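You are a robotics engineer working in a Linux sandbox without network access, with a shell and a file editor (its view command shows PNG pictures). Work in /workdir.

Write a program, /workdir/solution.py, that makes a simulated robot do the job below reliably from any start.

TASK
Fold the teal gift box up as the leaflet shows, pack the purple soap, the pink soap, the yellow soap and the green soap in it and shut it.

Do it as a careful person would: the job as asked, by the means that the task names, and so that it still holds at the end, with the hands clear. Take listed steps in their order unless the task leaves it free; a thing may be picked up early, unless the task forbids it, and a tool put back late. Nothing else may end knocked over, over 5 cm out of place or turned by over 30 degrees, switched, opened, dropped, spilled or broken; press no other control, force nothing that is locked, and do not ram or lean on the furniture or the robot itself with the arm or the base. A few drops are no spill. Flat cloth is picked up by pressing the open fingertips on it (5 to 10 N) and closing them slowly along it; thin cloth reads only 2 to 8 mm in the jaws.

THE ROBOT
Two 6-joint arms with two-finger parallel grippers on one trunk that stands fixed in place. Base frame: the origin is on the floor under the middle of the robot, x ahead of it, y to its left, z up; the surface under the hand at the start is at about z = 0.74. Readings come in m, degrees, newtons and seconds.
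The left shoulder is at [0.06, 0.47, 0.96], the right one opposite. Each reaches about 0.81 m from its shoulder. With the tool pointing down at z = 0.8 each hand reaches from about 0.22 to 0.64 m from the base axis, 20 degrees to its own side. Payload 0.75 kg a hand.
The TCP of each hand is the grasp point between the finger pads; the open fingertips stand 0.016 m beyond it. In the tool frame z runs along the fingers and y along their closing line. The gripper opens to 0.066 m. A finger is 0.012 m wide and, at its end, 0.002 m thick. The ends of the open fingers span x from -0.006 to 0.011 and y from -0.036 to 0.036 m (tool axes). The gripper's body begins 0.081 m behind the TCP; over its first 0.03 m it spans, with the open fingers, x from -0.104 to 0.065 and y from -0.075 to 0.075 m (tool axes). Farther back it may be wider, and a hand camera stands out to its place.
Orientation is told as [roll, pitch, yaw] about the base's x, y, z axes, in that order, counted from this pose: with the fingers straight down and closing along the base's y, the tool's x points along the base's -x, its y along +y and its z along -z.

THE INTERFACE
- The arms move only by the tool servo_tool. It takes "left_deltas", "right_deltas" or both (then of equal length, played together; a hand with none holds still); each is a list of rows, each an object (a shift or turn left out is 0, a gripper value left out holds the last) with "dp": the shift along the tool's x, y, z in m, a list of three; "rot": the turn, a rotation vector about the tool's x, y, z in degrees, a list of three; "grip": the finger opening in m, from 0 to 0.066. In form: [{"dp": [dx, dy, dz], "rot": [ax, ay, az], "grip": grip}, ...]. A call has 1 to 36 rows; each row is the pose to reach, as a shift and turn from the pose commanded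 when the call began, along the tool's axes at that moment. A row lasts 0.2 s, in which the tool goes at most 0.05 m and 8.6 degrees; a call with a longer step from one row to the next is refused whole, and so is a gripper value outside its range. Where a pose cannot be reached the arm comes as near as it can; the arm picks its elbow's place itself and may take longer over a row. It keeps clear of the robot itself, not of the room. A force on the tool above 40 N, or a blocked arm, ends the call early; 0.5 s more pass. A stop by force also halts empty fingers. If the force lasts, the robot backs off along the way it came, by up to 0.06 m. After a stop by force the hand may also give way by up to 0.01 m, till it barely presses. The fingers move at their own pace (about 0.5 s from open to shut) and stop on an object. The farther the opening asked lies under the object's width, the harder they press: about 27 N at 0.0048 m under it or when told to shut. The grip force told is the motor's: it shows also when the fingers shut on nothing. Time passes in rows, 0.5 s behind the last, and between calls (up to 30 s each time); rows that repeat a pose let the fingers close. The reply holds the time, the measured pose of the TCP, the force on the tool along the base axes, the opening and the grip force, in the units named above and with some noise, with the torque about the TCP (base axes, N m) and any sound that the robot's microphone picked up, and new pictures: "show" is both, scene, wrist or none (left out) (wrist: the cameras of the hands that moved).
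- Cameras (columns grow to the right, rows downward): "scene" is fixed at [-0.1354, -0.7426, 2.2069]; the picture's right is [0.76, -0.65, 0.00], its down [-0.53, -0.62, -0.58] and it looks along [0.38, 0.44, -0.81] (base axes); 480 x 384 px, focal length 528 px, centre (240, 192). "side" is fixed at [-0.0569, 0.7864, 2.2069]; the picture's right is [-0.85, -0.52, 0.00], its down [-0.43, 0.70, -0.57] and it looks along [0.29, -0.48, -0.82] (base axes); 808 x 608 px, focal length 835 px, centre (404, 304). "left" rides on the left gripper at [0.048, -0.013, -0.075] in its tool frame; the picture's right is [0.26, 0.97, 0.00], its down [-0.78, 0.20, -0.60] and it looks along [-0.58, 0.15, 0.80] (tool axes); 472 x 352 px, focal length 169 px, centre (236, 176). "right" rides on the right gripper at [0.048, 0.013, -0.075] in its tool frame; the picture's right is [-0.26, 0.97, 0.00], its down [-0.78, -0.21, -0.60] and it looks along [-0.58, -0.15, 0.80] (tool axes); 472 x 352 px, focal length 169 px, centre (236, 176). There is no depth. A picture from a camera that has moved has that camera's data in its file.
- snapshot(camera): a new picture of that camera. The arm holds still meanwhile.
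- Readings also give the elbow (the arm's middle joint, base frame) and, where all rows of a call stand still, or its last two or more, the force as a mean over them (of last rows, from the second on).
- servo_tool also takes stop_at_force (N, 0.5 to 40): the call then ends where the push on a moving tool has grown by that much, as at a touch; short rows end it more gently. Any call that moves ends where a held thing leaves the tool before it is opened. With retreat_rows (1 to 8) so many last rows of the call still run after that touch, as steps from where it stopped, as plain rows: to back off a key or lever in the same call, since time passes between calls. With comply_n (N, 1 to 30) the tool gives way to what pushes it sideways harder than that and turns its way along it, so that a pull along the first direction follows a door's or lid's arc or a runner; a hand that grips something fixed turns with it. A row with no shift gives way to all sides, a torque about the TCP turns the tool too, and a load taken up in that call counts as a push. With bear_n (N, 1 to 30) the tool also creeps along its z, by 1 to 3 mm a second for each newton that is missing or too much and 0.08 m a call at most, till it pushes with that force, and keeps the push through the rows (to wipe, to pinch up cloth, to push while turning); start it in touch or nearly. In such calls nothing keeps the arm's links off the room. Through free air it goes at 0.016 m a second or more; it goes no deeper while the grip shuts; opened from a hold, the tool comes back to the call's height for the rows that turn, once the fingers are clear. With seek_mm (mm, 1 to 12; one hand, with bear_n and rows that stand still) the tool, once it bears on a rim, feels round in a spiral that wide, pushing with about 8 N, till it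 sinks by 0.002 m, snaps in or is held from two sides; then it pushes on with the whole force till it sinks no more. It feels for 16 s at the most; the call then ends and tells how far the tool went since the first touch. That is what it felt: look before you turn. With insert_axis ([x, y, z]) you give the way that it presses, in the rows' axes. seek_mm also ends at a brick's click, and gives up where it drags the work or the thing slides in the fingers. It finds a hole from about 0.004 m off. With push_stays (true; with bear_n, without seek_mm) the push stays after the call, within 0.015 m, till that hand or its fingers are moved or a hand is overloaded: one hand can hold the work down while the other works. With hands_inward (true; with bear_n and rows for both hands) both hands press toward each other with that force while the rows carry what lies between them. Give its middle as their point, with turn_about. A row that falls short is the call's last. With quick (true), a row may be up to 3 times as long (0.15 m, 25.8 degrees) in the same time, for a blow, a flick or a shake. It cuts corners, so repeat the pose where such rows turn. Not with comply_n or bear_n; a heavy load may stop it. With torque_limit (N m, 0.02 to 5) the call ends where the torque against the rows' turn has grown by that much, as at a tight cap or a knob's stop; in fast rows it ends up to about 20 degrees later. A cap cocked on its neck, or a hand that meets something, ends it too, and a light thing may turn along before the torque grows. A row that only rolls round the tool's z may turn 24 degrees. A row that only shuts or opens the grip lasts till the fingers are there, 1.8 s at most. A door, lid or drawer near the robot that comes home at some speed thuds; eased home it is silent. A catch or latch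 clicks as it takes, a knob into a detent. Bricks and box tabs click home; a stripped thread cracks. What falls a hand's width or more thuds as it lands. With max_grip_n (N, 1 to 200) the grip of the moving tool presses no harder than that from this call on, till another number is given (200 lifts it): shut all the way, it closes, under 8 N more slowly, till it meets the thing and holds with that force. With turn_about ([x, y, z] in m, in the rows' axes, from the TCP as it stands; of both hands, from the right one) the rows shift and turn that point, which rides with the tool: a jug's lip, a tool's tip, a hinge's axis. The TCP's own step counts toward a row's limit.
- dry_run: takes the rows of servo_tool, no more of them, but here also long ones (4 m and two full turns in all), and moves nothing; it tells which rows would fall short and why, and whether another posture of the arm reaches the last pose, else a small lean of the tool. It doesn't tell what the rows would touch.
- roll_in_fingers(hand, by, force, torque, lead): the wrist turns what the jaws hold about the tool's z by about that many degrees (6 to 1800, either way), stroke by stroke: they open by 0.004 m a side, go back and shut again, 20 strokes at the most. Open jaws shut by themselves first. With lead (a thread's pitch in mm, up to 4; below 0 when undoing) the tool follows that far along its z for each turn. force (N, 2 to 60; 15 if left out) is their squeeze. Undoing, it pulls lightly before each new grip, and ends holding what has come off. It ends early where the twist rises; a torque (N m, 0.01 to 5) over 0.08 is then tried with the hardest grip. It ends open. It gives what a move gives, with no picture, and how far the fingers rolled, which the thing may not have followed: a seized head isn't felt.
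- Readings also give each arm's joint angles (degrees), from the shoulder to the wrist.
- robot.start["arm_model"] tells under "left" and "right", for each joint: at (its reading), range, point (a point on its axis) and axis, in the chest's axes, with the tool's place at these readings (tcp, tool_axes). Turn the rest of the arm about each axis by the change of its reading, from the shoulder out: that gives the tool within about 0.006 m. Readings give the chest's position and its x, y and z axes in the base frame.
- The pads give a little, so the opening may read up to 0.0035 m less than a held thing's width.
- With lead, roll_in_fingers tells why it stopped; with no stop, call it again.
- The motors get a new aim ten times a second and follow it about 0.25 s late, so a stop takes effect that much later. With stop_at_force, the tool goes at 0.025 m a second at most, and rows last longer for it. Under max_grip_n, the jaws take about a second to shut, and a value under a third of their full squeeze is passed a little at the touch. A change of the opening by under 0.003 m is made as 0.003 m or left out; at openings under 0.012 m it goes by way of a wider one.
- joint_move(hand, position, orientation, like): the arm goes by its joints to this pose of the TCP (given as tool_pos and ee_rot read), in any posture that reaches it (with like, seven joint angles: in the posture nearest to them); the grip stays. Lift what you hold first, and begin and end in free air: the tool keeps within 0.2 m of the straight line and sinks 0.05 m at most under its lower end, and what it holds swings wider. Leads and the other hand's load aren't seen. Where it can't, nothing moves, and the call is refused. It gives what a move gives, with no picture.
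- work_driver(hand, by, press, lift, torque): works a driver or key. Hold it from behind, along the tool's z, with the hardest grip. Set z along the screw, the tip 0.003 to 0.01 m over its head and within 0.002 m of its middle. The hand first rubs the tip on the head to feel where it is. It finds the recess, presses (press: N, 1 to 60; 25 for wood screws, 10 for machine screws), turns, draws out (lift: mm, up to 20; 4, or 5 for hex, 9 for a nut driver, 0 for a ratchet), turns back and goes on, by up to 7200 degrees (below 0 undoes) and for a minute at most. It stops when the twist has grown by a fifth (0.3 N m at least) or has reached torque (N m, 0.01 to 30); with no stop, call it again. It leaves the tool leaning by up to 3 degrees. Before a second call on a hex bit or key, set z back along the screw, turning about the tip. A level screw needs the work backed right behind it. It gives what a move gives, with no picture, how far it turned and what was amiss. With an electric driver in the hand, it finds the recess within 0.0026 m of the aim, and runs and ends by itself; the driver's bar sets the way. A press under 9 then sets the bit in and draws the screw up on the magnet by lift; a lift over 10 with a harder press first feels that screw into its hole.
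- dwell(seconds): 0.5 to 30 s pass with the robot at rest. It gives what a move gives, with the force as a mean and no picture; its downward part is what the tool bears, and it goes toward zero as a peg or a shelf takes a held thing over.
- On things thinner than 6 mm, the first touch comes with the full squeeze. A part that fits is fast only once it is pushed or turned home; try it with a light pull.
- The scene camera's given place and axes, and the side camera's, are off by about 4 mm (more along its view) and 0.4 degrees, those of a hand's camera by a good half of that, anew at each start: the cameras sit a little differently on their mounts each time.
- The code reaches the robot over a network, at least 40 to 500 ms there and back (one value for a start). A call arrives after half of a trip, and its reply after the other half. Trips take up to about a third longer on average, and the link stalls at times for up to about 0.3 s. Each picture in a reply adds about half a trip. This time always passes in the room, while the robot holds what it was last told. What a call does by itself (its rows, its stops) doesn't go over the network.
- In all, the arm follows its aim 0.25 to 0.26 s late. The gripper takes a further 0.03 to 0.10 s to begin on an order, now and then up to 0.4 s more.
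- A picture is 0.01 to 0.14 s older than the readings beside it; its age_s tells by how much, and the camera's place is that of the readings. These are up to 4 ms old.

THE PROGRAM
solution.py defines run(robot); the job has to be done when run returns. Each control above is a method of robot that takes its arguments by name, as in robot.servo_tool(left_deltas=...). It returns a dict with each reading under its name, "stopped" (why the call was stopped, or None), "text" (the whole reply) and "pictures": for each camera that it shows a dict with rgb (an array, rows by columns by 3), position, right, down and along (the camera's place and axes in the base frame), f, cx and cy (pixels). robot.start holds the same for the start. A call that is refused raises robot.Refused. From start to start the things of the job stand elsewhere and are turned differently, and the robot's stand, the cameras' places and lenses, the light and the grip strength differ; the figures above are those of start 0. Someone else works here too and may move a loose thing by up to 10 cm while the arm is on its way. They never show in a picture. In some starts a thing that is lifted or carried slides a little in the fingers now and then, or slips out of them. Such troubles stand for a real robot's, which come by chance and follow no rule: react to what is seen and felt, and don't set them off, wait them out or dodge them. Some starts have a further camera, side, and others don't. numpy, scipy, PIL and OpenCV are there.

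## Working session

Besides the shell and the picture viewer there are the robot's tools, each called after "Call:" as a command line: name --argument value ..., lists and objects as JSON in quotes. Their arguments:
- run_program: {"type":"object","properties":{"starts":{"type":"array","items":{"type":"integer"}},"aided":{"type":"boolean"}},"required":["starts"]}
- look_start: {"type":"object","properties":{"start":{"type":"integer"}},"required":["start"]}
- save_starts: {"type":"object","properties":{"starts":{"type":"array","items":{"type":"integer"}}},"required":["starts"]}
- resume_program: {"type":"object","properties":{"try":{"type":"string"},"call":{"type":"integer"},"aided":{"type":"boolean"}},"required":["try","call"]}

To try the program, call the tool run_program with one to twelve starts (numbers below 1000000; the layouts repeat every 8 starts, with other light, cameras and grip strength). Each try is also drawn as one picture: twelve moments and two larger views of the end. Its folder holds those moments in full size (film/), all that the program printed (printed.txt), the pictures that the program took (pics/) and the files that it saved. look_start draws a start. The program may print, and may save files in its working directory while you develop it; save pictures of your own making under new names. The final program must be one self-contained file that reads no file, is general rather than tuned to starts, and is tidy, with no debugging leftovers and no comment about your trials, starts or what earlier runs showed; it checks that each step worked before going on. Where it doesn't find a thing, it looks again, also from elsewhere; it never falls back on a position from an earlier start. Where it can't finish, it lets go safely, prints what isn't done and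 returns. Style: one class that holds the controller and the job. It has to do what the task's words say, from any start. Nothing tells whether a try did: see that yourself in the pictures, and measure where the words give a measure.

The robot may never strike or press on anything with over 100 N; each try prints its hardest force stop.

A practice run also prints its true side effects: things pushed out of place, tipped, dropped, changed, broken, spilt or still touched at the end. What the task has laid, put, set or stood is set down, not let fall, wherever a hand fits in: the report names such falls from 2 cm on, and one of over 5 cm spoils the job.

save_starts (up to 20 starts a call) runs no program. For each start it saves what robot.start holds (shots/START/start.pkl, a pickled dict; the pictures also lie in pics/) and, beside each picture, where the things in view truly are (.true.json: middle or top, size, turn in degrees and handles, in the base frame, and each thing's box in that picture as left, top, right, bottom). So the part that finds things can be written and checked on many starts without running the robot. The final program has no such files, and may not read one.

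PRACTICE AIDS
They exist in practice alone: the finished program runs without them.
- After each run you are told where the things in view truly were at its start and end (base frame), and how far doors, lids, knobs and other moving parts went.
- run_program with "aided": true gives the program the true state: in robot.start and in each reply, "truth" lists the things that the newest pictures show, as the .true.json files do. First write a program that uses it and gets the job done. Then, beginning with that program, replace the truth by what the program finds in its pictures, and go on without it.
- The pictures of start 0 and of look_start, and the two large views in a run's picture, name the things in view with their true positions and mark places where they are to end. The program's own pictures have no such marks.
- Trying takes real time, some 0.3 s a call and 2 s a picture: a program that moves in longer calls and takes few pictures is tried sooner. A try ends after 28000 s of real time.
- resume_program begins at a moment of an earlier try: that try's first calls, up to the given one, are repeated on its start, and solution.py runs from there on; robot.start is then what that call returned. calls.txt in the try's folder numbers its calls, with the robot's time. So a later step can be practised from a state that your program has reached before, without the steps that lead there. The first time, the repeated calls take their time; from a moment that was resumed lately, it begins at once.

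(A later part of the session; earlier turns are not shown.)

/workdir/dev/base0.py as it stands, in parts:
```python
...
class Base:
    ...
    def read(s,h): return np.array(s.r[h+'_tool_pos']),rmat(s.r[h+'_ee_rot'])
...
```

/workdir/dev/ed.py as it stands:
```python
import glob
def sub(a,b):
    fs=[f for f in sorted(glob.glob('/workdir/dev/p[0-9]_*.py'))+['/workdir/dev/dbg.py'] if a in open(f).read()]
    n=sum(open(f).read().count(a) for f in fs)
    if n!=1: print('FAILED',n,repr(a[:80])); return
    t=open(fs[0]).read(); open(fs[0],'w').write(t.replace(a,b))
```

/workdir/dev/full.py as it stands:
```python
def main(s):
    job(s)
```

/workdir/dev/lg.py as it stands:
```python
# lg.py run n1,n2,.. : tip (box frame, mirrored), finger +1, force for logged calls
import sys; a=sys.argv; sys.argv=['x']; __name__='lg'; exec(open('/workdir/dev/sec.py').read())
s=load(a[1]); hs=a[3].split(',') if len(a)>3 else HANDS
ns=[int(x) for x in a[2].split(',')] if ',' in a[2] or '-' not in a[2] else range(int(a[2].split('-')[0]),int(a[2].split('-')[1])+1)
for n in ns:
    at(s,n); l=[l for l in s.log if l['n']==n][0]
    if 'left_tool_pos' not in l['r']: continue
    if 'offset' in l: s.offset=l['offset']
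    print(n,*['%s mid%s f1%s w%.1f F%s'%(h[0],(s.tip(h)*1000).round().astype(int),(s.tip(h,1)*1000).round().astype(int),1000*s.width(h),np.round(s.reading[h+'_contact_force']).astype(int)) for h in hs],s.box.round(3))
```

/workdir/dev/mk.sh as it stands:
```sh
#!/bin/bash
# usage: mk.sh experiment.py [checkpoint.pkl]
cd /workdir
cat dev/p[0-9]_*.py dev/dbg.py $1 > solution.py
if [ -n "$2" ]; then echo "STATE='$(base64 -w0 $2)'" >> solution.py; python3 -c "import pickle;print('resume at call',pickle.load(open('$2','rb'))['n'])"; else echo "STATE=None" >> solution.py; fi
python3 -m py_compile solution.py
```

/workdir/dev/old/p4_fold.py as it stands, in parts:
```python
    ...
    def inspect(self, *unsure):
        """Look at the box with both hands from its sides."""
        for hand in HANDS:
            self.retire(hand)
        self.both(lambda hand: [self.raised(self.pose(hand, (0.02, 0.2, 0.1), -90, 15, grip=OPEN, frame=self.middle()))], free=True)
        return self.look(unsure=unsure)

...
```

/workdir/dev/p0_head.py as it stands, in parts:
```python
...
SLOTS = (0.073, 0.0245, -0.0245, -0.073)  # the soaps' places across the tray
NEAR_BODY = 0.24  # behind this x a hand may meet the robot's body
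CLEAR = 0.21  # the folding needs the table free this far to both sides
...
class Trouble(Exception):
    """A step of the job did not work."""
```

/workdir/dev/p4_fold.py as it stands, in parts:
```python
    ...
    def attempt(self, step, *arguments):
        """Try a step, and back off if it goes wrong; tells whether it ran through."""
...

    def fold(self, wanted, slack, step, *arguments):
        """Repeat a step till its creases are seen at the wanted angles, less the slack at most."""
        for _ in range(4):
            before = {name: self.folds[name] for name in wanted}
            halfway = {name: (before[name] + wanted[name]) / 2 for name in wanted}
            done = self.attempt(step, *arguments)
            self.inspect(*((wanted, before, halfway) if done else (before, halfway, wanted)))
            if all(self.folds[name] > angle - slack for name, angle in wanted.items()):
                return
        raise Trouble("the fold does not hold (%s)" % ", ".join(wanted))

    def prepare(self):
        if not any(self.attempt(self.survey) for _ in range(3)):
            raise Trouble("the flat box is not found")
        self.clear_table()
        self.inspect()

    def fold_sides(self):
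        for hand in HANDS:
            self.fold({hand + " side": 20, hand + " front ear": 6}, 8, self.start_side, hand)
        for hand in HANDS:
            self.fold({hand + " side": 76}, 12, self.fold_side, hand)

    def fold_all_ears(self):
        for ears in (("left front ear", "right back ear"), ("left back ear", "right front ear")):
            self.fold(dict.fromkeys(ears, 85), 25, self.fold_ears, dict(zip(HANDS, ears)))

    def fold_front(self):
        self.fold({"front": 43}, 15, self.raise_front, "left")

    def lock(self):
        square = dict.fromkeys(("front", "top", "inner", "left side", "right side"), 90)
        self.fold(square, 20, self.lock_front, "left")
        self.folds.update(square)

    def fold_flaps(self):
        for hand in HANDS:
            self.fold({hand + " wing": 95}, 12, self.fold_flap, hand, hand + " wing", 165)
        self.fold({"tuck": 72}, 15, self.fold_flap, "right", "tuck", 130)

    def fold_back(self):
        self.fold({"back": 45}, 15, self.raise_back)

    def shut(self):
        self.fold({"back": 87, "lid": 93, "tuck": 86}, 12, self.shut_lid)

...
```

```bash
cd /workdir; cut -c1-190 runs/075_start7/out.txt | head -40
```

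```text
213 app:shift_box a0.94 n255 mv [3 0 0] err [ 2.2 -0.3  0.1] 
220 ins:shift_box a0.96 n669 mv [-2  1  1] err [-0.1  0.4  0.1] 
223 app:roll_front a0.98 n403 mv [ 1 -2  0] err [ 0.9 -1.2  0.5] 
230 roll | front=73 inner=91 ls=79 rfe=87 rs=84 | ([0.395, 0.004, 0.744], -1.0, 1) | err L [ 5  5 -2] R [2 0 1] Ft -0.2 0.3
231 roll | front=75 inner=98 lfe=87 ls=83 | ([0.395, 0.004, 0.741], -1.0, 0) | err L [4 5 0] R [2 0 1] Ft 0.2 0.3
232 roll | front=79 inner=106 ls=86 rfe=89 rs=86 | ([0.395, 0.004, 0.741], -1.0, 0) | err L [7 3 5] R [2 0 1] Ft -0.2 -0.3
233 roll | front=83 inner=115 lfe=89 ls=89 rs=88 | ([0.395, 0.004, 0.741], -1.0, 0) | err L [10  3  4] R [2 1 1] Ft -0.7 -0.1
234 roll | front=90 inner=126 | ([0.393, 0.005, 0.741], 1.0, 0) | err L [ 5  3 -1] R [2 2 1] Ft 0.0 -0.0
235 roll |  | ([0.393, 0.005, 0.741], 1.0, 0) | err L [6 3 0] R [3 2 1] Ft -0.6 -0.2
236 squeezed | inner=122 | ([0.393, 0.005, 0.741], 1.0, 0) | err L [ 5  3 -1] R [3 2 1] Ft -0.3 -0.2
242 app:press_top a0.91 n233 mv [ 2  1 -1] err [-0.2 -1.   0.1] 
244 press 10.0 [-4.7, -8.4, 27.0] [-0.0503  0.0722  0.0484]
245 press 13.034893471501329 [-0.8, -4.0, 29.4] [-0.0499  0.072   0.0481]
  > 246 heard: click, click
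246 press 15.357742559983167 [4.2, 0.4, 28.4] [-0.0489  0.0718  0.0468]
247 press 18.3595734891449 [-4.4, -5.8, 31.8] [-0.0489  0.0718  0.0467]
248 pressed | inner=100 top=81 | ([0.392, 0.006, 0.742], 1.0, 0) | err L [ 4  4 -3] R [ 3 -2  5] Ft -0.4 -0.0
249 released | inner=96 top=82 | ([0.392, 0.006, 0.741], 1.0, 0) | err L [ 0  2 -3] R [ 3 -2  5] Ft -0.4 -0.1
252 app:press_top a0.90 n349 mv [-1  3  0] err [-0.4  0.2 -0.8] 
254 press 10.0 [-3.2, 6.0, 21.6] [-0.0522  0.0725  0.045 ]
255 press 17.248438562715656 [-7.7, 7.4, 29.3] [-0.052   0.0724  0.0449]
256 pressed | inner=87 top=94 | ([0.392, 0.006, 0.741], 1.0, 0) | err L [0 2 3] R [ 3 -2  3] Ft 0.2 -0.0
259 ins:fold a0.95 n683 mv [-2 -1  0] err [-2.2 -0.3  0.1] front=90~1(89.3) top=114~6(92.2) inner=76~6(86.8) ls=91~2(89.7) rs=93~2(89.7)
259 end | top=92 | ([0.392, 0.006, 0.742], 1.0, 0) | err L [ 0 -2 -1] R [ 0  0 -1] Ft 0.3 0.0
262 ins:main a0.97 n677 mv [1 0 0] err [-1.5 -0.2  0.1] 
262 end |  | ([0.392, 0.006, 0.742], 1.0, 0) | err L [-1  0 -1] R [-1  0  0] Ft -0.3 0.1
SUMMARY done 3 calls 262 back=0 front=89 inner=87 lbe=85 lfe=90 ls=90 lw=0 lid=-0 rbe=85 rfe=90 rs=90 rw=1 top=92 tuck=0
```

```bash
cd /workdir/dev; python3 - <<'E'
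from ed import sub
s=open('p4_fold.py').read(); a=s.index('    def fold(self'); b=s.index('    def prepare')
s=s[:a]+'''    def fold(self, creases, step, *arguments):
        """Repeat a step till it is seen to have worked. For each crease that it moves,
        creases holds the angle to expect and the least that will do."""
        wanted = {name: angle for name, (angle, _) in creases.items()}
        for _ in range(4):
            before = {name: self.folds[name] for name in wanted}
            halfway = {name: (before[name] + wanted[name]) / 2 for name in wanted}
            done = self.attempt(step, *arguments)
            self.inspect(*((wanted, before, halfway) if done else (before, halfway, wanted)))
            short = [name for name, (_, least) in creases.items() if self.folds[name] < least]
            if not short:
                return
        raise Trouble("the %s does not stay folded" % short[0])

'''+s[b:]
open('p4_fold.py','w').write(s)
sub('''self.fold({hand + " side": 20, hand + " front ear": 6}, 8, self.start_side, hand)''','''self.fold({hand + " side": (20, 12), hand + " front ear": (6, ANY)}, self.start_side, hand)''')
sub('''self.fold({hand + " side": 76}, 12,''','''self.fold({hand + " side": (76, 64)},''')
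sub('''self.fold(dict.fromkeys(ears, 85), 25,''','''self.fold(dict.fromkeys(ears, (85, 60)),''')
sub('''self.fold({"front": 43}, 15,''','''self.fold({"front": (40, 26)},''')
sub('''        square = dict.fromkeys(("front", "top", "inner", "left side", "right side"), 90)
        self.fold(square, 20, self.lock_front, "left")
        self.folds.update(square)
''','''        creases = {"front": (90, 78), **dict.fromkeys(("top", "inner", "left side", "right side"), (90, ANY))}
        self.fold(creases, self.lock_front, "left")
        self.folds.update(dict.fromkeys(creases, 90))
''')
sub('''self.fold({hand + " wing": 95}, 12,''','''self.fold({hand + " wing": (95, 83)},''')
sub('''self.fold({"tuck": 72}, 15,''','''self.fold({"tuck": (72, 57)},''')
sub('''self.fold({"back": 45}, 15,''','''self.fold({"back": (45, 30)},''')
sub('''self.fold({"back": 87, "lid": 93, "tuck": 86}, 12,''','''self.fold({"back": (87, 75), "lid": (93, 81), "tuck": (86, 70)},''')
sub('''NEAR_BODY =''','''ANY = -90  # as a crease's least angle: any will do
NEAR_BODY =''')
E
cd ..; dev/mk.sh dev/full.py
```

```text
(no output)
```

Call:
run_program --starts '[8]' --aided true

```text
start 8: the program ran to its end; ended at 1160 s after 554 calls; force stops 4, the hardest at 40 N; side effects: none; picture: runs/076_start8/film.png
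truly, at the start (base frame, m): teal gift box middle [0.388, -0.002, 0.741], turned -101.0 degrees; purple soap middle [0.404, 0.27, 0.749], turned -46.0 degrees; teal gift box inside top [0.389, -0.002, 0.743], turned -101.0 degrees; pink soap middle [0.604, 0.185, 0.749], turned -60.0 degrees; yellow soap middle [0.395, -0.284, 0.749], turned -68.0 degrees; green soap middle [0.506, -0.23, 0.749], turned -107.0 degrees; teal gift box right side middle [0.363, -0.131, 0.741], turned to 0.0 degrees (shut 90.0, open 0.0); teal gift box right front ear middle [0.283, -0.116, 0.741], turned to 0.0 degrees (shut 90.0, open 0.0); teal gift box right back ear middle [0.441, -0.146, 0.741], turned to 0.0 degrees (shut 90.0, open 0.0); teal gift box left front ear middle [0.333, 0.143, 0.741], turned to 0.0 degrees (shut 90.0, open 0.0); teal gift box front wall middle [0.309, 0.013, 0.741], turned to -0.0 degrees (shut 90.0, open 0.0); teal gift box wall top middle [0.286, 0.018, 0.741], turned to -0.0 degrees (shut 90.0, open 0.0); teal gift box left side middle [0.413, 0.128, 0.741], turned to 0.0 degrees (shut 90.0, open 0.0); teal gift box inner wall middle [0.263, 0.022, 0.741], turned to -0.0 degrees (shut 90.0, open 0.0); teal gift box back wall middle [0.466, -0.017, 0.741], turned to -0.0 degrees (shut 90.0, open 0.0); teal gift box right lid wing middle [0.519, -0.151, 0.741], turned to 0.0 degrees (shut 90.0, open 0.0)
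truly, at the end (base frame, m): teal gift box middle [0.371, 0.072, 0.741], turned -179.0 degrees; purple soap middle [0.447, 0.064, 0.752], turned 180.0 degrees; teal gift box inside top [0.371, 0.071, 0.743], turned -179.0 degrees; pink soap middle [0.398, 0.062, 0.752], turned -178.0 degrees; yellow soap middle [0.294, 0.062, 0.752], turned -178.0 degrees; green soap middle [0.345, 0.057, 0.752], turned -178.0 degrees; teal gift box wall top middle [0.371, 0.128, 0.783], turned to 78.4 degrees (shut 90.0, open 0.0); teal gift box lid flap middle [0.372, -0.029, 0.887], turned to 67.2 degrees (shut 90.0, open 0.0); teal gift box front wall middle [0.371, 0.132, 0.762], turned to 89.4 degrees (shut 90.0, open 0.0); teal gift box inner wall middle [0.371, 0.125, 0.764], turned to 100.4 degrees (shut 90.0, open 0.0); teal gift box lid middle [0.372, -0.028, 0.825], turned to 24.1 degrees (shut 90.0, open 0.0); teal gift box left front ear middle [0.457, 0.129, 0.763], turned to 89.5 degrees (shut 90.0, open 0.0); teal gift box right front ear middle [0.284, 0.127, 0.763], turned to 89.8 degrees (shut 90.0, open 0.0); teal gift box left lid wing middle [0.476, -0.013, 0.831], turned to 102.3 degrees (shut 90.0, open 0.0); teal gift box left side middle [0.483, 0.073, 0.762], turned to 88.6 degrees (shut 90.0, open 0.0); teal gift box right lid wing middle [0.263, -0.015, 0.831], turned to 81.3 degrees (shut 90.0, open 0.0)
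truly, parts that move: teal gift box right side turns from 90 (shut) to 0 (open) degrees: 0 at the start, -0.1 to 132.8 on the way, 88.1 at the end; teal gift box right front ear turns from 90 (shut) to 0 (open) degrees: 0 at the start, 0 to 142.1 on the way, 89.8 at the end; teal gift box right back ear turns from 90 (shut) to 0 (open) degrees: 0 at the start, -0.4 to 144.2 on the way, 91 at the end; teal gift box left front ear turns from 90 (shut) to 0 (open) degrees: 0 at the start, 0 to 143.5 on the way, 89.5 at the end; teal gift box front wall turns from 90 (shut) to 0 (open) degrees: -0 at the start, -2.6 to 92.2 on the way, 89.4 at the end; teal gift box wall top turns from 90 (shut) to 0 (open) degrees: -0 at the start, -3.7 to 94 on the way, 78.4 at the end; teal gift box left side turns from 90 (shut) to 0 (open) degrees: 0 at the start, 0 to 133.1 on the way, 88.6 at the end; teal gift box inner wall turns from 90 (shut) to 0 (open) degrees: -0 at the start, -7.1 to 121.5 on the way, 100.4 at the end
shut lid: the arm was stopped in row 3 (right hand): the force on the tool passed its limit at 40 N (the readings are from after the stop); the comman
shut lid: the arm was stopped in row 3 (right hand): the force on the tool passed its limit at 40 N (the readings are from after the stop); the comman
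shut lid: the arm was stopped in row 3 (right hand): the force on the tool passed its limit at 40 N (the readings are from after the stop); the comman
shut lid: the arm was stopped in row 3 (right hand): the force on the tool passed its limit at 40 N (the readings are from after the stop); the comman
Trouble the back does not stay folded
SUMMARY done 8 calls 554 back=71 front=89 inner=100 lbe=90 lfe=90 ls=89 lw=102 lid=24 rbe=91 rfe=90 rs=88 rw=81 top=78 tuck=67
```

```bash
cd /workdir; grep -v "^[0-9]* app:\|every row" runs/076_start8/out.txt | cut -c1-150
```

```text
5 rough [  0.392   0.      0.74  -10.   ]
11 fit 2498 [  0.3835  -0.0004   0.7407 -10.8093]
11 agree 0.9151138716356108
11 edge 0.2418983539379599
tdelta [-0.0045  0.0014  0.0007  0.0213] true edge 0.246446167172724
14 purple 0.51 [ 0.399   0.261   0.7407 45.    ] err [  0 -10   1]
14 pink 0.49 [ 0.604   0.197   0.7407 47.25  ] err [ 5 11 17]
14 yellow 0.59 [ 0.3905 -0.28    0.7407 21.    ] err [ 0  3 -1]
14 green 0.51 [  0.505   -0.225    0.7407 -17.25  ] err [4 4 0]
16 pink 0.73 [ 0.6035  0.187   0.7407 29.25  ] err [ 4  1 -1]
27 green 0.61 [  0.505   -0.229    0.7407 -16.5   ] err [4 0 0]
39 ins:prepare a0.96 n485 mv [-1  0  0] err [-1.3 -0.2  0.1] 
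== ck 1 call 39 t 85.8
49 ins:shift_box a0.97 n368 mv [ 3 -1  0] err [-0.5 -0.6  0.1] 
  > 58 left hand would fall short: row 6 (row 6: the arm would meet the robot's body; short by 0.004 m and 0.0 degrees; another posture of the arm rea
61 side started | lfe=14 ls=45 | ([0.295, 0.001, 0.741], 0.0, 0) | err L [ 5  5 -2] R [0 0 3] Ft -1.3 0.1
67 ins:fold a0.98 n407 mv [0 5 0] err [-2.5  0.5 -0.3] ls=23~1(22.1) lfe=9~4(1.2)
78 side started | lfe=1 ls=22 rfe=21 rs=37 | ([0.297, -0.001, 0.741], 0.0, 0) | err L [ 1 -1  3] R [ 2 -7 -4] Ft 0.0 -1.6
84 ins:fold a0.99 n408 mv [ 1 -4  0] err [-3.1 -0.1 -0.2] rs=18~1(17.4) rfe=9~9(7.6)
92 steer | ls=114 rfe=8 rs=17 | ([0.299, 0.001, 0.741], 0.0, 0) | err L [ 0  0 -1] R [1 1 4] Ft -1.3 -0.1
93 steer | ls=122 | ([0.299, 0.001, 0.741], 0.0, 0) | err L [ 0  1 -1] R [1 1 4] Ft -1.5 -0.1
94 steer | ls=128 | ([0.299, 0.001, 0.741], 0.0, 0) | err L [0 1 0] R [1 1 4] Ft -1.7 -0.1
95 steer | ls=131 | ([0.299, 0.001, 0.741], 0.0, 0) | err L [ 0  1 -1] R [1 1 4] Ft -1.8 -0.1
96 side over | ls=133 | ([0.299, 0.001, 0.741], 0.0, 0) | err L [ 0  0 -1] R [1 1 4] Ft -1.6 -0.2
100 ins:fold a0.98 n432 mv [1 1 0] err [-2.4 -0.4 -0. ] ls=74~4(78.7)
108 steer | front=-2 ls=79 rs=113 | ([0.3, -0.001, 0.741], 0.0, 0) | err L [ 0 -1  3] R [1 0 0] Ft 0.2 -1.7
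109 steer | rfe=5 rs=125 | ([0.3, -0.001, 0.741], 0.0, 0) | err L [ 0 -1  3] R [ 1  1 -1] Ft 0.2 -1.8
110 steer | rs=130 | ([0.3, -0.001, 0.741], 0.0, 0) | err L [ 0 -1  3] R [1 0 0] Ft 0.2 -1.7
111 steer |  | ([0.3, -0.001, 0.741], 0.0, 0) | err L [ 0 -1  3] R [ 1  0 -1] Ft 0.2 -1.6
112 side over | rfe=2 rs=133 | ([0.3, -0.001, 0.741], 0.0, 0) | err L [ 0 -1  3] R [ 1  1 -1] Ft 0.1 -1.4
116 ins:fold a0.98 n463 mv [ 1 -2  0] err [-3.1 -0.6  0.1] rs=78~3(78.6)
== ck 2 call 116 t 244.8
126 ins:shift_box a0.96 n523 mv [-2  2  0] err [-0.6 -0.5  0.2] 
139 ear over | front=0 lfe=143 ls=87 rbe=144 rfe=5 rs=87 | ([0.332, 0.003, 0.744], 1.0, 1) | err L [ 0 -1  0] R [4 2 3] Ft 0.5 -0.1
144 ins:fold a0.96 n510 mv [-2  1 -1] err [ 0.3 -1.1 -0.1] lfe=85~10(84.8) rbe=86~1(85.4)
157 ear over | lbe=143 lfe=85 rfe=142 | ([0.33, 0.007, 0.744], -2.0, 1) | err L [ 4 -1  4] R [-2  3  0] Ft -0.4 0.8
162 ins:fold a0.97 n517 mv [-3 -1  1] err [ 0.2 -1.1 -0. ] lbe=84~1(84.7) rfe=85~10(84.2)
== ck 3 call 162 t 335.0
  > 172 left hand would fall short: row 5, 6, 7, 8, 9, 10 (row 5: the arm would meet the robot's body; short by 0.004 m and 0.0 degrees; another postu
177 front up | front=74 inner=-6 lbe=85 ls=79 rbe=85 rfe=85 rs=79 top=-4 | ([0.333, 0.007, 0.743], -2.0, 1) | err L [ -4   8 -13] R [5 2 4] Ft -0.0 -0
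184 ins:fold a0.97 n491 mv [ 5  2 -1] err [ 0.4 -1.2 -0.2] front=34~1(31.5)
== ck 4 call 184 t 383.1
194 ins:shift_box a0.98 n523 mv [-4  2  0] err [-0.2 -1.   0. ] 
205 roll | front=92 inner=15 lfe=102 rfe=108 rs=82 top=54 | ([0.392, 0.0, 0.741], -2.0, 0) | err L [ 2 -2  4] R [ 5 -2  4] Ft 0.9 -0.4
206 roll | inner=45 ls=81 rfe=104 top=49 | ([0.392, 0.0, 0.741], -2.0, 0) | err L [ 0 -3  7] R [ 5 -2  3] Ft 1.5 -0.4
207 roll | inner=62 lfe=98 rfe=102 top=44 | ([0.392, -0.001, 0.741], -2.0, 0) | err L [ 4 -6 14] R [ 6 -2  3] Ft 1.0 -0.9
208 roll | front=90 inner=93 lfe=92 ls=84 rfe=92 rs=85 | ([0.392, 0.0, 0.741], -2.0, 0) | err L [10 -2  6] R [ 5 -1  4] Ft -0.1 -0.7
  > 209 stopped in row 3 (left hand): the held thing left the tool; the commanded pose is now the measured one
210 roll | inner=110 lfe=89 ls=86 rfe=89 rs=87 top=47 | ([0.392, -0.001, 0.741], -1.0, 0) | err L [11  1  3] R [ 6 -1  4] Ft -0.5 -0.8
  > 211 stopped in row 3 (left hand): the held thing left the tool; the commanded pose is now the measured one
212 roll | inner=121 top=53 | ([0.391, -0.001, 0.741], -1.0, 0) | err L [ 9  3 -1] R [ 6 -1  4] Ft -0.5 -0.9
213 squeezed | top=58 | ([0.39, 0.0, 0.742], -1.0, 0) | err L [ 6  3 -2] R [6 0 4] Ft -0.1 -0.7
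221 press 10.0 [-0.2, -3.0, 27.1] [-0.051   0.07    0.0502]
222 press 14.013604321402115 [-5.0, -6.5, 30.0] [-0.0507  0.0698  0.0498]
223 pressed | inner=105 ls=88 top=75 | ([0.389, 0.001, 0.741], 0.0, 0) | err L [ 5  4 -4] R [1 0 7] Ft -0.3 0.2
  > 224 heard: click, click
224 released | inner=98 rs=89 top=81 | ([0.389, 0.001, 0.741], 0.0, 0) | err L [ 1  3 -4] R [2 0 6] Ft -0.4 0.2
229 press 10.0 [-4.1, 8.0, 25.5] [-0.0521  0.0727  0.0465]
230 press 14.173315134445758 [-2.6, 3.4, 30.0] [-0.052   0.0727  0.0464]
231 pressed | inner=87 top=94 | ([0.389, 0.002, 0.741], 0.0, 0) | err L [0 3 4] R [2 0 5] Ft 0.0 0.2
234 ins:fold a0.98 n641 mv [-2 -2  0] err [-0.2 -1.   0.2] front=90~1(89.3) top=104~8(92.2) inner=90~10(86.8) ls=91~2(89.7) rs=93~2(89.7)
== ck 5 call 234 t 491.5
245 tipped | inner=88 top=92 | ([0.345, -0.05, 0.752], -1.0, 10) | err L [ 1  0 -1] R [1 1 0] Ft 0.0 -0.1
250 held | lw=21 | ([0.346, -0.048, 0.742], 0.0, 0) | err L [ 3  5 -3] R [2 2 4] Ft -0.6 0.3
252 steer | lw=134 | ([0.347, -0.048, 0.742], 0.0, 0) | err L [ 5  7 -4] R [3 2 4] Ft -2.0 0.1
253 steer | lw=155 | ([0.347, -0.048, 0.742], 0.0, 0) | err L [ 4  6 -4] R [3 1 4] Ft -2.4 0.1
254 steer | lw=164 | ([0.347, -0.048, 0.742], 0.0, 0) | err L [ 0  0 -1] R [3 2 4] Ft -1.9 0.1
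255 steer | lw=169 | ([0.347, -0.048, 0.742], 0.0, 0) | err L [-3 -3 -1] R [3 2 4] Ft -1.3 0.1
256 flap over | lw=171 | ([0.347, -0.048, 0.742], 0.0, 0) | err L [-3 -3 -2] R [3 1 4] Ft -1.2 0.1
260 ins:fold a0.97 n617 mv [-2  1  1] err [-1.  -1.4  0.3] lw=106~2(102.5)
271 tipped | inner=90 top=90 | ([0.342, 0.051, 0.752], 0.0, 10) | err L [ 0  3 -1] R [-2  1 -1] Ft -0.4 0.4
276 held | lw=102 rw=29 top=88 | ([0.345, 0.047, 0.742], -1.0, 0) | err L [ 2 -2  6] R [-1 -1 -3] Ft 0.1 -0.2
278 steer | rw=131 | ([0.348, 0.047, 0.742], 0.0, 0) | err L [5 1 5] R [ 6 -8 -3] Ft -0.3 -2.4
279 steer | rw=152 | ([0.348, 0.047, 0.742], 0.0, 0) | err L [5 1 5] R [ 4 -5 -1] Ft -0.3 -2.8
280 steer | rw=168 | ([0.348, 0.047, 0.742], 0.0, 0) | err L [5 1 5] R [-9  8 -1] Ft -0.3 -1.2
281 steer |  | ([0.348, 0.047, 0.742], 0.0, 0) | err L [5 1 5] R [-11  10  -1] Ft -0.3 0.5
282 flap over |  | ([0.348, 0.047, 0.742], 0.0, 0) | err L [5 1 5] R [-10  11  -1] Ft -0.3 0.4
286 ins:fold a0.95 n622 mv [ 1 -6  0] err [-0.9 -0.5 -0.2] rw=89~2(81.2)
297 tipped | inner=92 rw=81 | ([0.382, 0.087, 0.751], -90.0, 9) | err L [ 1 -1  2] R [-2  2  0] Ft 0.0 0.7
302 held | lid=3 top=87 tuck=13 | ([0.391, 0.083, 0.742], 269.0, 0) | err L [3 0 4] R [ 1  0 -2] Ft -0.3 -0.3
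304 steer | lid=0 tuck=77 | ([0.394, 0.086, 0.742], 268.0, 0) | err L [3 1 2] R [-2 -5 -5] Ft -0.4 -2.3
305 steer | tuck=100 | ([0.394, 0.086, 0.742], 268.0, 0) | err L [3 1 2] R [-2 -3 -2] Ft -0.4 -2.4
306 steer | tuck=110 | ([0.394, 0.086, 0.742], 268.0, 0) | err L [3 1 2] R [-2 -2 -2] Ft -0.4 -2.5
307 steer | tuck=116 | ([0.394, 0.086, 0.742], 268.0, 0) | err L [3 1 2] R [-2 -2 -2] Ft -0.4 -2.5
308 flap over | tuck=121 | ([0.394, 0.086, 0.742], 268.0, 0) | err L [3 1 2] R [-2 -1 -2] Ft -0.4 -2.4
312 ins:fold a0.96 n571 mv [14 -1 -2] err [ 2.7 -0.9  0.6] tuck=69~7(71.0)
== ck 6 call 312 t 671.0
323 tipped | tuck=70 | ([0.383, 0.085, 0.752], 269.0, 10) | err L [-2 -1 -2] R [0 1 0] Ft 0.2 -0.1
331 back up | back=91 lbe=90 lid=12 | ([0.388, 0.088, 0.743], -90.0, 2) | err L [ 0 -2  2] R [ 1 -1  1] Ft 0.1 -0.6
336 ins:fold a0.94 n422 mv [ 2 -1  1] err [-0.3 -0.4 -0.4] back=43~0(46.4)
== ck 7 call 336 t 742.6
346 ins:move_tray a0.92 n574 mv [-1  2  0] err [ 0.7 -0.9 -0. ] 
352 yellow 0.67 [ 0.3925 -0.285   0.7401 21.    ] err [ 2 -2 -1]
357 pac:attempt a0.97 n308 mv [-1 -2  0] err [-0.1 -2.5  0. ] 
362 packed | back=45 inner=95 lid=0 top=84 | ([0.348, -0.003, 0.741], 1.0, 0) | err L [-1  0 -3] R [0 1 0] Ft -0.0 0.1
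365 ins:pack a0.85 n552 mv [-1 -3  1] err [ 0.1 -0.8 -0. ] 
365 yellow 0.61 [ 0.3475 -0.0735  0.7402 -6.    ] err [ 1  0 -7]
365 in box yellow [-0.0013  0.0022]
367 purple 0.63 [ 0.3995  0.273   0.7402 45.    ] err [0 2 1]
372 pac:attempt a0.91 n296 mv [-3  1  1] err [-2.6  0.4  0.8] 
377 packed | lbe=85 | ([0.347, 0.001, 0.741], 1.0, 0) | err L [-1  0 -2] R [-1 -2 -3] Ft -0.1 -0.2
380 ins:pack a0.85 n553 mv [ 1  3 -1] err [-0.2 -1.2  0.1] 
380 purple 0.59 [0.34   0.0745 0.7402 6.    ] err [0 0 5]
380 in box purple [-0.0054 -0.    ]
382 green 0.62 [ 0.511  -0.2505  0.7402 -1.5   ] err [ 2 -2 -2]
387 pac:attempt a0.84 n314 mv [ 0 -2  0] err [ 0.1 -2.8  0.3] 
392 packed |  | ([0.347, 0.001, 0.741], 1.0, 0) | err L [-3  0 -3] R [1 0 0] Ft 0.2 0.1
395 ins:pack a0.86 n551 mv [0 1 0] err [ 0.  -1.5  0.2] 
395 green 0.59 [ 0.348  -0.0277  0.7402  3.    ] err [ 1 -4  1]
395 in box green [ 0.0011 -0.0045]
397 pink 0.68 [ 0.5515  0.244   0.7402 -0.75  ] err [ 1 -1 -1]
402 pac:attempt a0.89 n288 mv [0 2 0] err [-0.2  0.1  0.6] 
407 packed |  | ([0.347, 0.001, 0.741], 1.0, 0) | err L [-2  1 -3] R [-2 -1 -1] Ft -0.0 -0.0
410 ins:pack a0.83 n555 mv [ 1 -1  0] err [ 0.7 -1.2  0.1] 
410 pink 0.54 [0.345  0.0308 0.7403 1.5   ] err [2 2 0]
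410 in box pink [-0.0018  0.0047]
== ck 8 call 410 t 896.7
420 ins:move_tray a0.86 n536 mv [ 1 -2  1] err [ 3.9  0.5 -0.3] 
427 steer | back=91 lbe=90 lid=10 rbe=90 | ([0.359, 0.028, 0.752], -89.0, 11) | err L [ 1  3 -2] R [1 0 2] Ft -0.5 -0.7
428 steer | lid=30 | ([0.359, 0.028, 0.748], -89.0, 7) | err L [ 2  3 -2] R [ 3 -1  2] Ft -0.8 -1.2
429 steer | lid=44 | ([0.359, 0.029, 0.744], -88.0, 2) | err L [ 1  3 -2] R [ 3 -2  2] Ft -1.2 -1.8
430 ready |  | ([0.36, 0.041, 0.741], -88.0, 0) | err L [-1  2 -2] R [4 1 5] Ft -0.1 -0.4
432 shu:attempt a0.95 n163 mv [-9 16  1] err [-9.6  0.3 -0.1] back=75~0(90.7) lid=60~1(44.6)
433 steer |  | ([0.359, 0.052, 0.741], -89.0, 0) | err L [1 0 0] R [11 -2  8] Ft -0.4 -1.4
434 steer | tuck=94 | ([0.359, 0.052, 0.741], -89.0, 0) | err L [ 1  4 -3] R [11 -2  8] Ft -1.6 -3.3
435 steer | tuck=115 | ([0.356, 0.056, 0.741], -88.0, 0) | err L [-3  3 -3] R [8 1 8] Ft -1.7 -3.6
436 steer | tuck=120 | ([0.356, 0.056, 0.741], -88.0, 0) | err L [-2  2  0] R [8 1 8] Ft -1.6 -3.6
437 guide 0.0147 [-0.0589 -0.0003  0.0311]
438 steer | lbe=109 tuck=71 | ([0.362, 0.055, 0.741], -88.0, 0) | err L [ 4 11 -4] R [14 -3 14] Ft -2.6 -2.8
  > 439 stopped in row 3 (right hand): the force on the tool passed its limit at 40 N (the readings are from after the stop); the commanded pose is no
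shut lid: the arm was stopped in row 3 (right hand): the force on the tool passed its limit at 40 N (the readings are from after the stop); the comman
446 ins:fold a0.86 n318 mv [13 38 -2] err [-1.3 -1.  -0.5] back=52~2(68.0) lid=20~3(23.6) tuck=73~2(68.6)
456 ins:move_tray a0.89 n356 mv [2 0 0] err [ 1.9 -1.7 -0.5] 
463 steer | back=84 inner=99 lid=34 top=80 tuck=69 | ([0.361, 0.03, 0.741], -89.0, 0) | err L [1 0 0] R [-2  4  2] Ft -0.2 -0.2
464 steer | back=91 lbe=90 lid=37 | ([0.361, 0.03, 0.741], -89.0, 0) | err L [1 0 0] R [1 3 3] Ft -0.2 0.1
465 steer | lid=45 | ([0.362, 0.03, 0.741], -89.0, 0) | err L [ 2  1 -1] R [4 2 7] Ft -0.4 -0.0
466 ready | lbe=92 rbe=92 | ([0.365, 0.037, 0.741], -89.0, 0) | err L [ 0  1 -1] R [ 7  3 14] Ft -0.1 -0.5
468 shu:attempt a0.91 n139 mv [-4 10  0] err [-7.5  2.   0.9] back=71~3(90.8) lid=61~4(45.3)
469 steer |  | ([0.366, 0.043, 0.741], -90.0, 0) | err L [0 1 0] R [13 -3 12] Ft -0.3 -1.6
470 steer | tuck=84 | ([0.365, 0.045, 0.741], -89.0, 0) | err L [ 0  5 -3] R [12 -1 11] Ft -1.6 -3.4
471 steer | tuck=106 | ([0.364, 0.047, 0.741], -89.0, 0) | err L [-1  3 -4] R [12  1 11] Ft -1.7 -4.1
472 steer | tuck=117 | ([0.364, 0.047, 0.741], -89.0, 0) | err L [-1 -1  0] R [12  1 11] Ft -1.3 -4.0
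473 guide 0.0147 [-0.0558  0.0004  0.0317]
474 steer | lbe=104 tuck=71 | ([0.367, 0.048, 0.741], -88.0, 0) | err L [ 3  8 -4] R [15 -2 17] Ft -2.0 -2.6
  > 475 stopped in row 3 (right hand): the force on the tool passed its limit at 40 N (the readings are from after the stop); the commanded pose is no
shut lid: the arm was stopped in row 3 (right hand): the force on the tool passed its limit at 40 N (the readings are from after the stop); the comman
482 ins:fold a0.84 n330 mv [15 39 -1] err [ 0.3 -2.6  0.2] back=53~2(67.7) lid=20~3(24.1) tuck=75~2(71.3)
492 ins:move_tray a0.89 n353 mv [0 1 0] err [ 1.4 -2.  -0.9] 
499 steer | back=82 lid=33 rbe=89 | ([0.36, 0.032, 0.741], -89.0, 0) | err L [0 2 0] R [-3  4  4] Ft -0.1 -0.1
500 steer | back=88 lbe=89 lid=36 | ([0.36, 0.032, 0.741], -89.0, 0) | err L [ 0  2 -1] R [0 1 4] Ft -0.1 -0.1
501 steer | back=91 lid=45 | ([0.36, 0.032, 0.741], -89.0, 0) | err L [ 0  3 -1] R [2 2 5] Ft -0.2 0.1
502 ready |  | ([0.363, 0.039, 0.741], -89.0, 0) | err L [ 1  3 -1] R [ 5  4 11] Ft -0.7 -0.3
504 shu:attempt a0.93 n173 mv [-14  12   0] err [-16.5  -0.4   0. ] back=77~0(90.7) lid=52~1(45.2)
505 steer |  | ([0.358, 0.046, 0.741], -90.0, 0) | err L [1 2 0] R [13 -1 10] Ft -0.4 -1.6
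506 steer | tuck=89 | ([0.357, 0.047, 0.741], -90.0, 0) | err L [ 0  3 -2] R [13 -1 10] Ft -1.3 -3.6
507 steer | tuck=110 | ([0.354, 0.049, 0.741], -89.0, 0) | err L [-4  3 -3] R [ 9  1 11] Ft -0.9 -3.7
508 steer | tuck=118 | ([0.352, 0.05, 0.741], -90.0, 0) | err L [-3  1  0] R [ 7  2 10] Ft -0.3 -3.3
509 guide 0.0147 [-0.0562 -0.0009  0.0316]
510 steer | lbe=100 tuck=71 | ([0.356, 0.05, 0.741], -89.0, 0) | err L [ 2  9 -4] R [12 -1 16] Ft -1.9 -2.3
  > 511 stopped in row 3 (right hand): the force on the tool passed its limit at 40 N (the readings are from after the stop); the commanded pose is no
shut lid: the arm was stopped in row 3 (right hand): the force on the tool passed its limit at 40 N (the readings are from after the stop); the comman
518 ins:fold a0.87 n337 mv [15 36 -2] err [ 1.2 -1.7 -0.3] back=52~2(68.7) lid=22~2(24.1) tuck=71~2(68.5)
528 ins:move_tray a0.89 n385 mv [4 0 0] err [ 0.4 -2.3 -1. ] 
535 steer | back=84 inner=100 lid=34 top=78 tuck=68 | ([0.365, 0.03, 0.741], -89.0, 0) | err L [-1  1  0] R [-3  5  3] Ft -0.0 0.0
536 steer | back=90 lbe=90 lid=37 | ([0.365, 0.03, 0.741], -89.0, 0) | err L [-1  1 -1] R [2 2 4] Ft 0.2 0.2
537 steer | lid=45 | ([0.366, 0.031, 0.741], -89.0, 0) | err L [ 1  2 -1] R [4 2 7] Ft 0.1 -0.0
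538 ready | rbe=91 | ([0.369, 0.037, 0.741], -89.0, 0) | err L [-1  1 -2] R [ 7  4 14] Ft -0.3 -0.7
540 shu:attempt a0.95 n211 mv [-6  8  0] err [-8.3 -0.2  0.3] back=78~0(90.7) lid=55~1(45.2)
541 steer |  | ([0.368, 0.043, 0.741], -90.0, 0) | err L [-1  2 -1] R [13  0 12] Ft -0.3 -1.4
542 steer | tuck=88 | ([0.366, 0.046, 0.741], 270.0, 0) | err L [-1  4 -3] R [11  2 12] Ft -1.4 -2.7
543 steer | tuck=103 | ([0.366, 0.046, 0.741], 270.0, 0) | err L [-2  5 -4] R [11  2 12] Ft -1.9 -3.7
544 steer | tuck=122 | ([0.36, 0.049, 0.741], -90.0, 0) | err L [-5  0 -1] R [ 5  6 12] Ft -1.1 -2.8
545 guide 0.0149 [-0.0563 -0.0025  0.0308]
546 steer | lbe=104 tuck=72 | ([0.366, 0.048, 0.741], -89.0, 0) | err L [ 1  8 -5] R [11  1 18] Ft -2.0 -2.1
  > 547 stopped in row 3 (right hand): the force on the tool passed its limit at 40 N (the readings are from after the stop); the commanded pose is no
shut lid: the arm was stopped in row 3 (right hand): the force on the tool passed its limit at 40 N (the readings are from after the stop); the comman
554 ins:fold a0.86 n297 mv [11 32 -1] err [ 0.1 -2.7 -0. ] back=55~2(70.6) lid=18~3(24.1) tuck=71~2(67.2)
Trouble the back does not stay folded
SUMMARY done 8 calls 554 back=71 front=89 inner=100 lbe=90 lfe=90 ls=89 lw=102 lid=24 rbe=91 rfe=90 rs=88 rw=81 top=78 tuck=67
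```

```bash
cd /workdir; grep -h "front up" runs/06[3-7]*/out.txt | sed 's/lbe=[0-9]* //;s/rbe=[0-9]* //' | cut -c1-150; grep -h "flap over\|w=[0-9]*~" runs/06[1-7]*/out.txt | cut -c1-130; python3 dev/lg.py 076_start8 173-178 left; python3 dev/lg.py 076_start8 276-282 right
```

```text
156 front up | front=78 inner=-3 lfe=86 ls=76 rfe=86 rs=76 | ([0.335, -0.005, 0.742], 2.0, 0) | err L [ -3   8 -13] R [ 4 -1  0] Ft -0.3 -0.7
157 front up | front=84 lfe=88 ls=78 rfe=88 rs=76 top=2 | ([0.335, 0.003, 0.741], -1.0, 0) | err L [-2  4 -6] R [1 1 2] Ft 0.1 -0.1
170 front up | front=79 lfe=86 ls=77 rfe=87 rs=78 top=2 | ([0.34, 0.001, 0.741], -3.0, 0) | err L [-2  6 -8] R [3 1 2] Ft -0.1 -0.4
157 front up | front=74 inner=-5 ls=77 rfe=86 rs=80 top=-3 | ([0.334, 0.003, 0.743], -2.0, 1) | err L [ -2   8 -13] R [4 1 4] Ft -0.4 -0.5
157 front up | front=84 lfe=88 ls=77 rfe=88 rs=78 top=2 | ([0.335, 0.009, 0.741], 1.0, 0) | err L [-3  4 -5] R [1 1 0] Ft 0.4 -0.2
146 front up | front=84 lfe=88 ls=78 rfe=88 rs=77 top=2 | ([0.332, 0.008, 0.741], 1.0, 0) | err L [-3  3 -6] R [2 0 2] Ft 0.3 -0.3
171 front up | front=82 lfe=87 ls=77 rfe=87 rs=78 top=2 | ([0.333, 0.007, 0.741], 0.0, 0) | err L [-4  5 -6] R [2 1 2] Ft 0.1 -0.3
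256 flap over | inner=88 | ([0.342, -0.054, 0.742], 1.0, 0) | err L [-17 -14  -2] R [-2  4  3] Ft 0.4 0.8
260 ins:fold a0.98 n598 mv [ 0 -2  2] err [-0.7 -2.   0.5] lw=84~3(78.9)
282 flap over | rw=165 | ([0.347, 0.048, 0.742], -1.0, 0) | err L [ 3 -1  5] R [-1  2  0] Ft -0.3 -0.4
286 ins:fold a0.96 n619 mv [-3 -2 -1] err [-3.5 -1.5 -0.1] rw=104~2(98.9)
308 flap over |  | ([0.388, 0.083, 0.742], -90.0, 0) | err L [2 0 2] R [ 0  0 -2] Ft -0.5 -0.1
334 flap over | tuck=130 | ([0.388, 0.085, 0.742], 270.0, 0) | err L [ 0 -2  3] R [-8  2 -4] Ft -0.3 -1.6
237 flap over | lw=168 | ([0.349, -0.046, 0.742], 1.0, 0) | err L [-4 -4 -2] R [3 0 1] Ft -1.2 0.0
241 ins:fold a0.98 n609 mv [ 0 -1  1] err [-0.1  0.3  0.4] lw=102~2(100.4)
263 flap over | rw=165 | ([0.348, 0.054, 0.742], 0.0, 0) | err L [ 2 -1  3] R [-3  5  0] Ft 0.0 -1.2
267 ins:fold a0.98 n640 mv [ 0 -1  0] err [-1.2 -0.5  0.1] rw=102~2(98.9)
289 flap over | tuck=121 | ([0.393, 0.091, 0.742], 270.0, 0) | err L [ 1 -1  2] R [-1  1 -1] Ft -0.1 -2.5
174 l mid[-111   75   10] f1[-107  102   -8] w65.9 F[  8  -1 -14] [ 0.325  0.009  0.741 -0.486]
176 l mid[-79  73  66] f1[-79  98  44] w65.9 F[  7  -8 -21] [ 0.328  0.009  0.741 -1.301]
177 l mid[-79  74  67] f1[-79  98  45] w65.9 F[  6  -6 -19] [ 0.329  0.009  0.741 -1.699]
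276 r mid[163  95  25] f1[163 118   1] w65.9 F[-5 -5  1] [ 0.34   0.048  0.741 -1.063]
277 r mid[165  73  40] f1[164  96  17] w65.9 F[-10 -13   6] [0.343 0.048 0.741 0.052]
278 r mid[165  71  39] f1[164  95  16] w65.7 F[-12 -14   7] [0.343 0.048 0.741 0.052]
279 r mid[163  64  36] f1[163  87  13] w65.5 F[-12 -14   6] [0.343 0.048 0.741 0.052]
280 r mid[149  49  34] f1[150  73  11] w65.3 F[-12 -11   7] [0.343 0.048 0.741 0.052]
281 r mid[148  47  32] f1[148  69   9] w65.1 F[-14 -10   7] [0.343 0.048 0.741 0.052]
282 r mid[148  46  32] f1[149  69   9] w65.3 F[-8 -5  4] [0.343 0.048 0.741 0.052]
```

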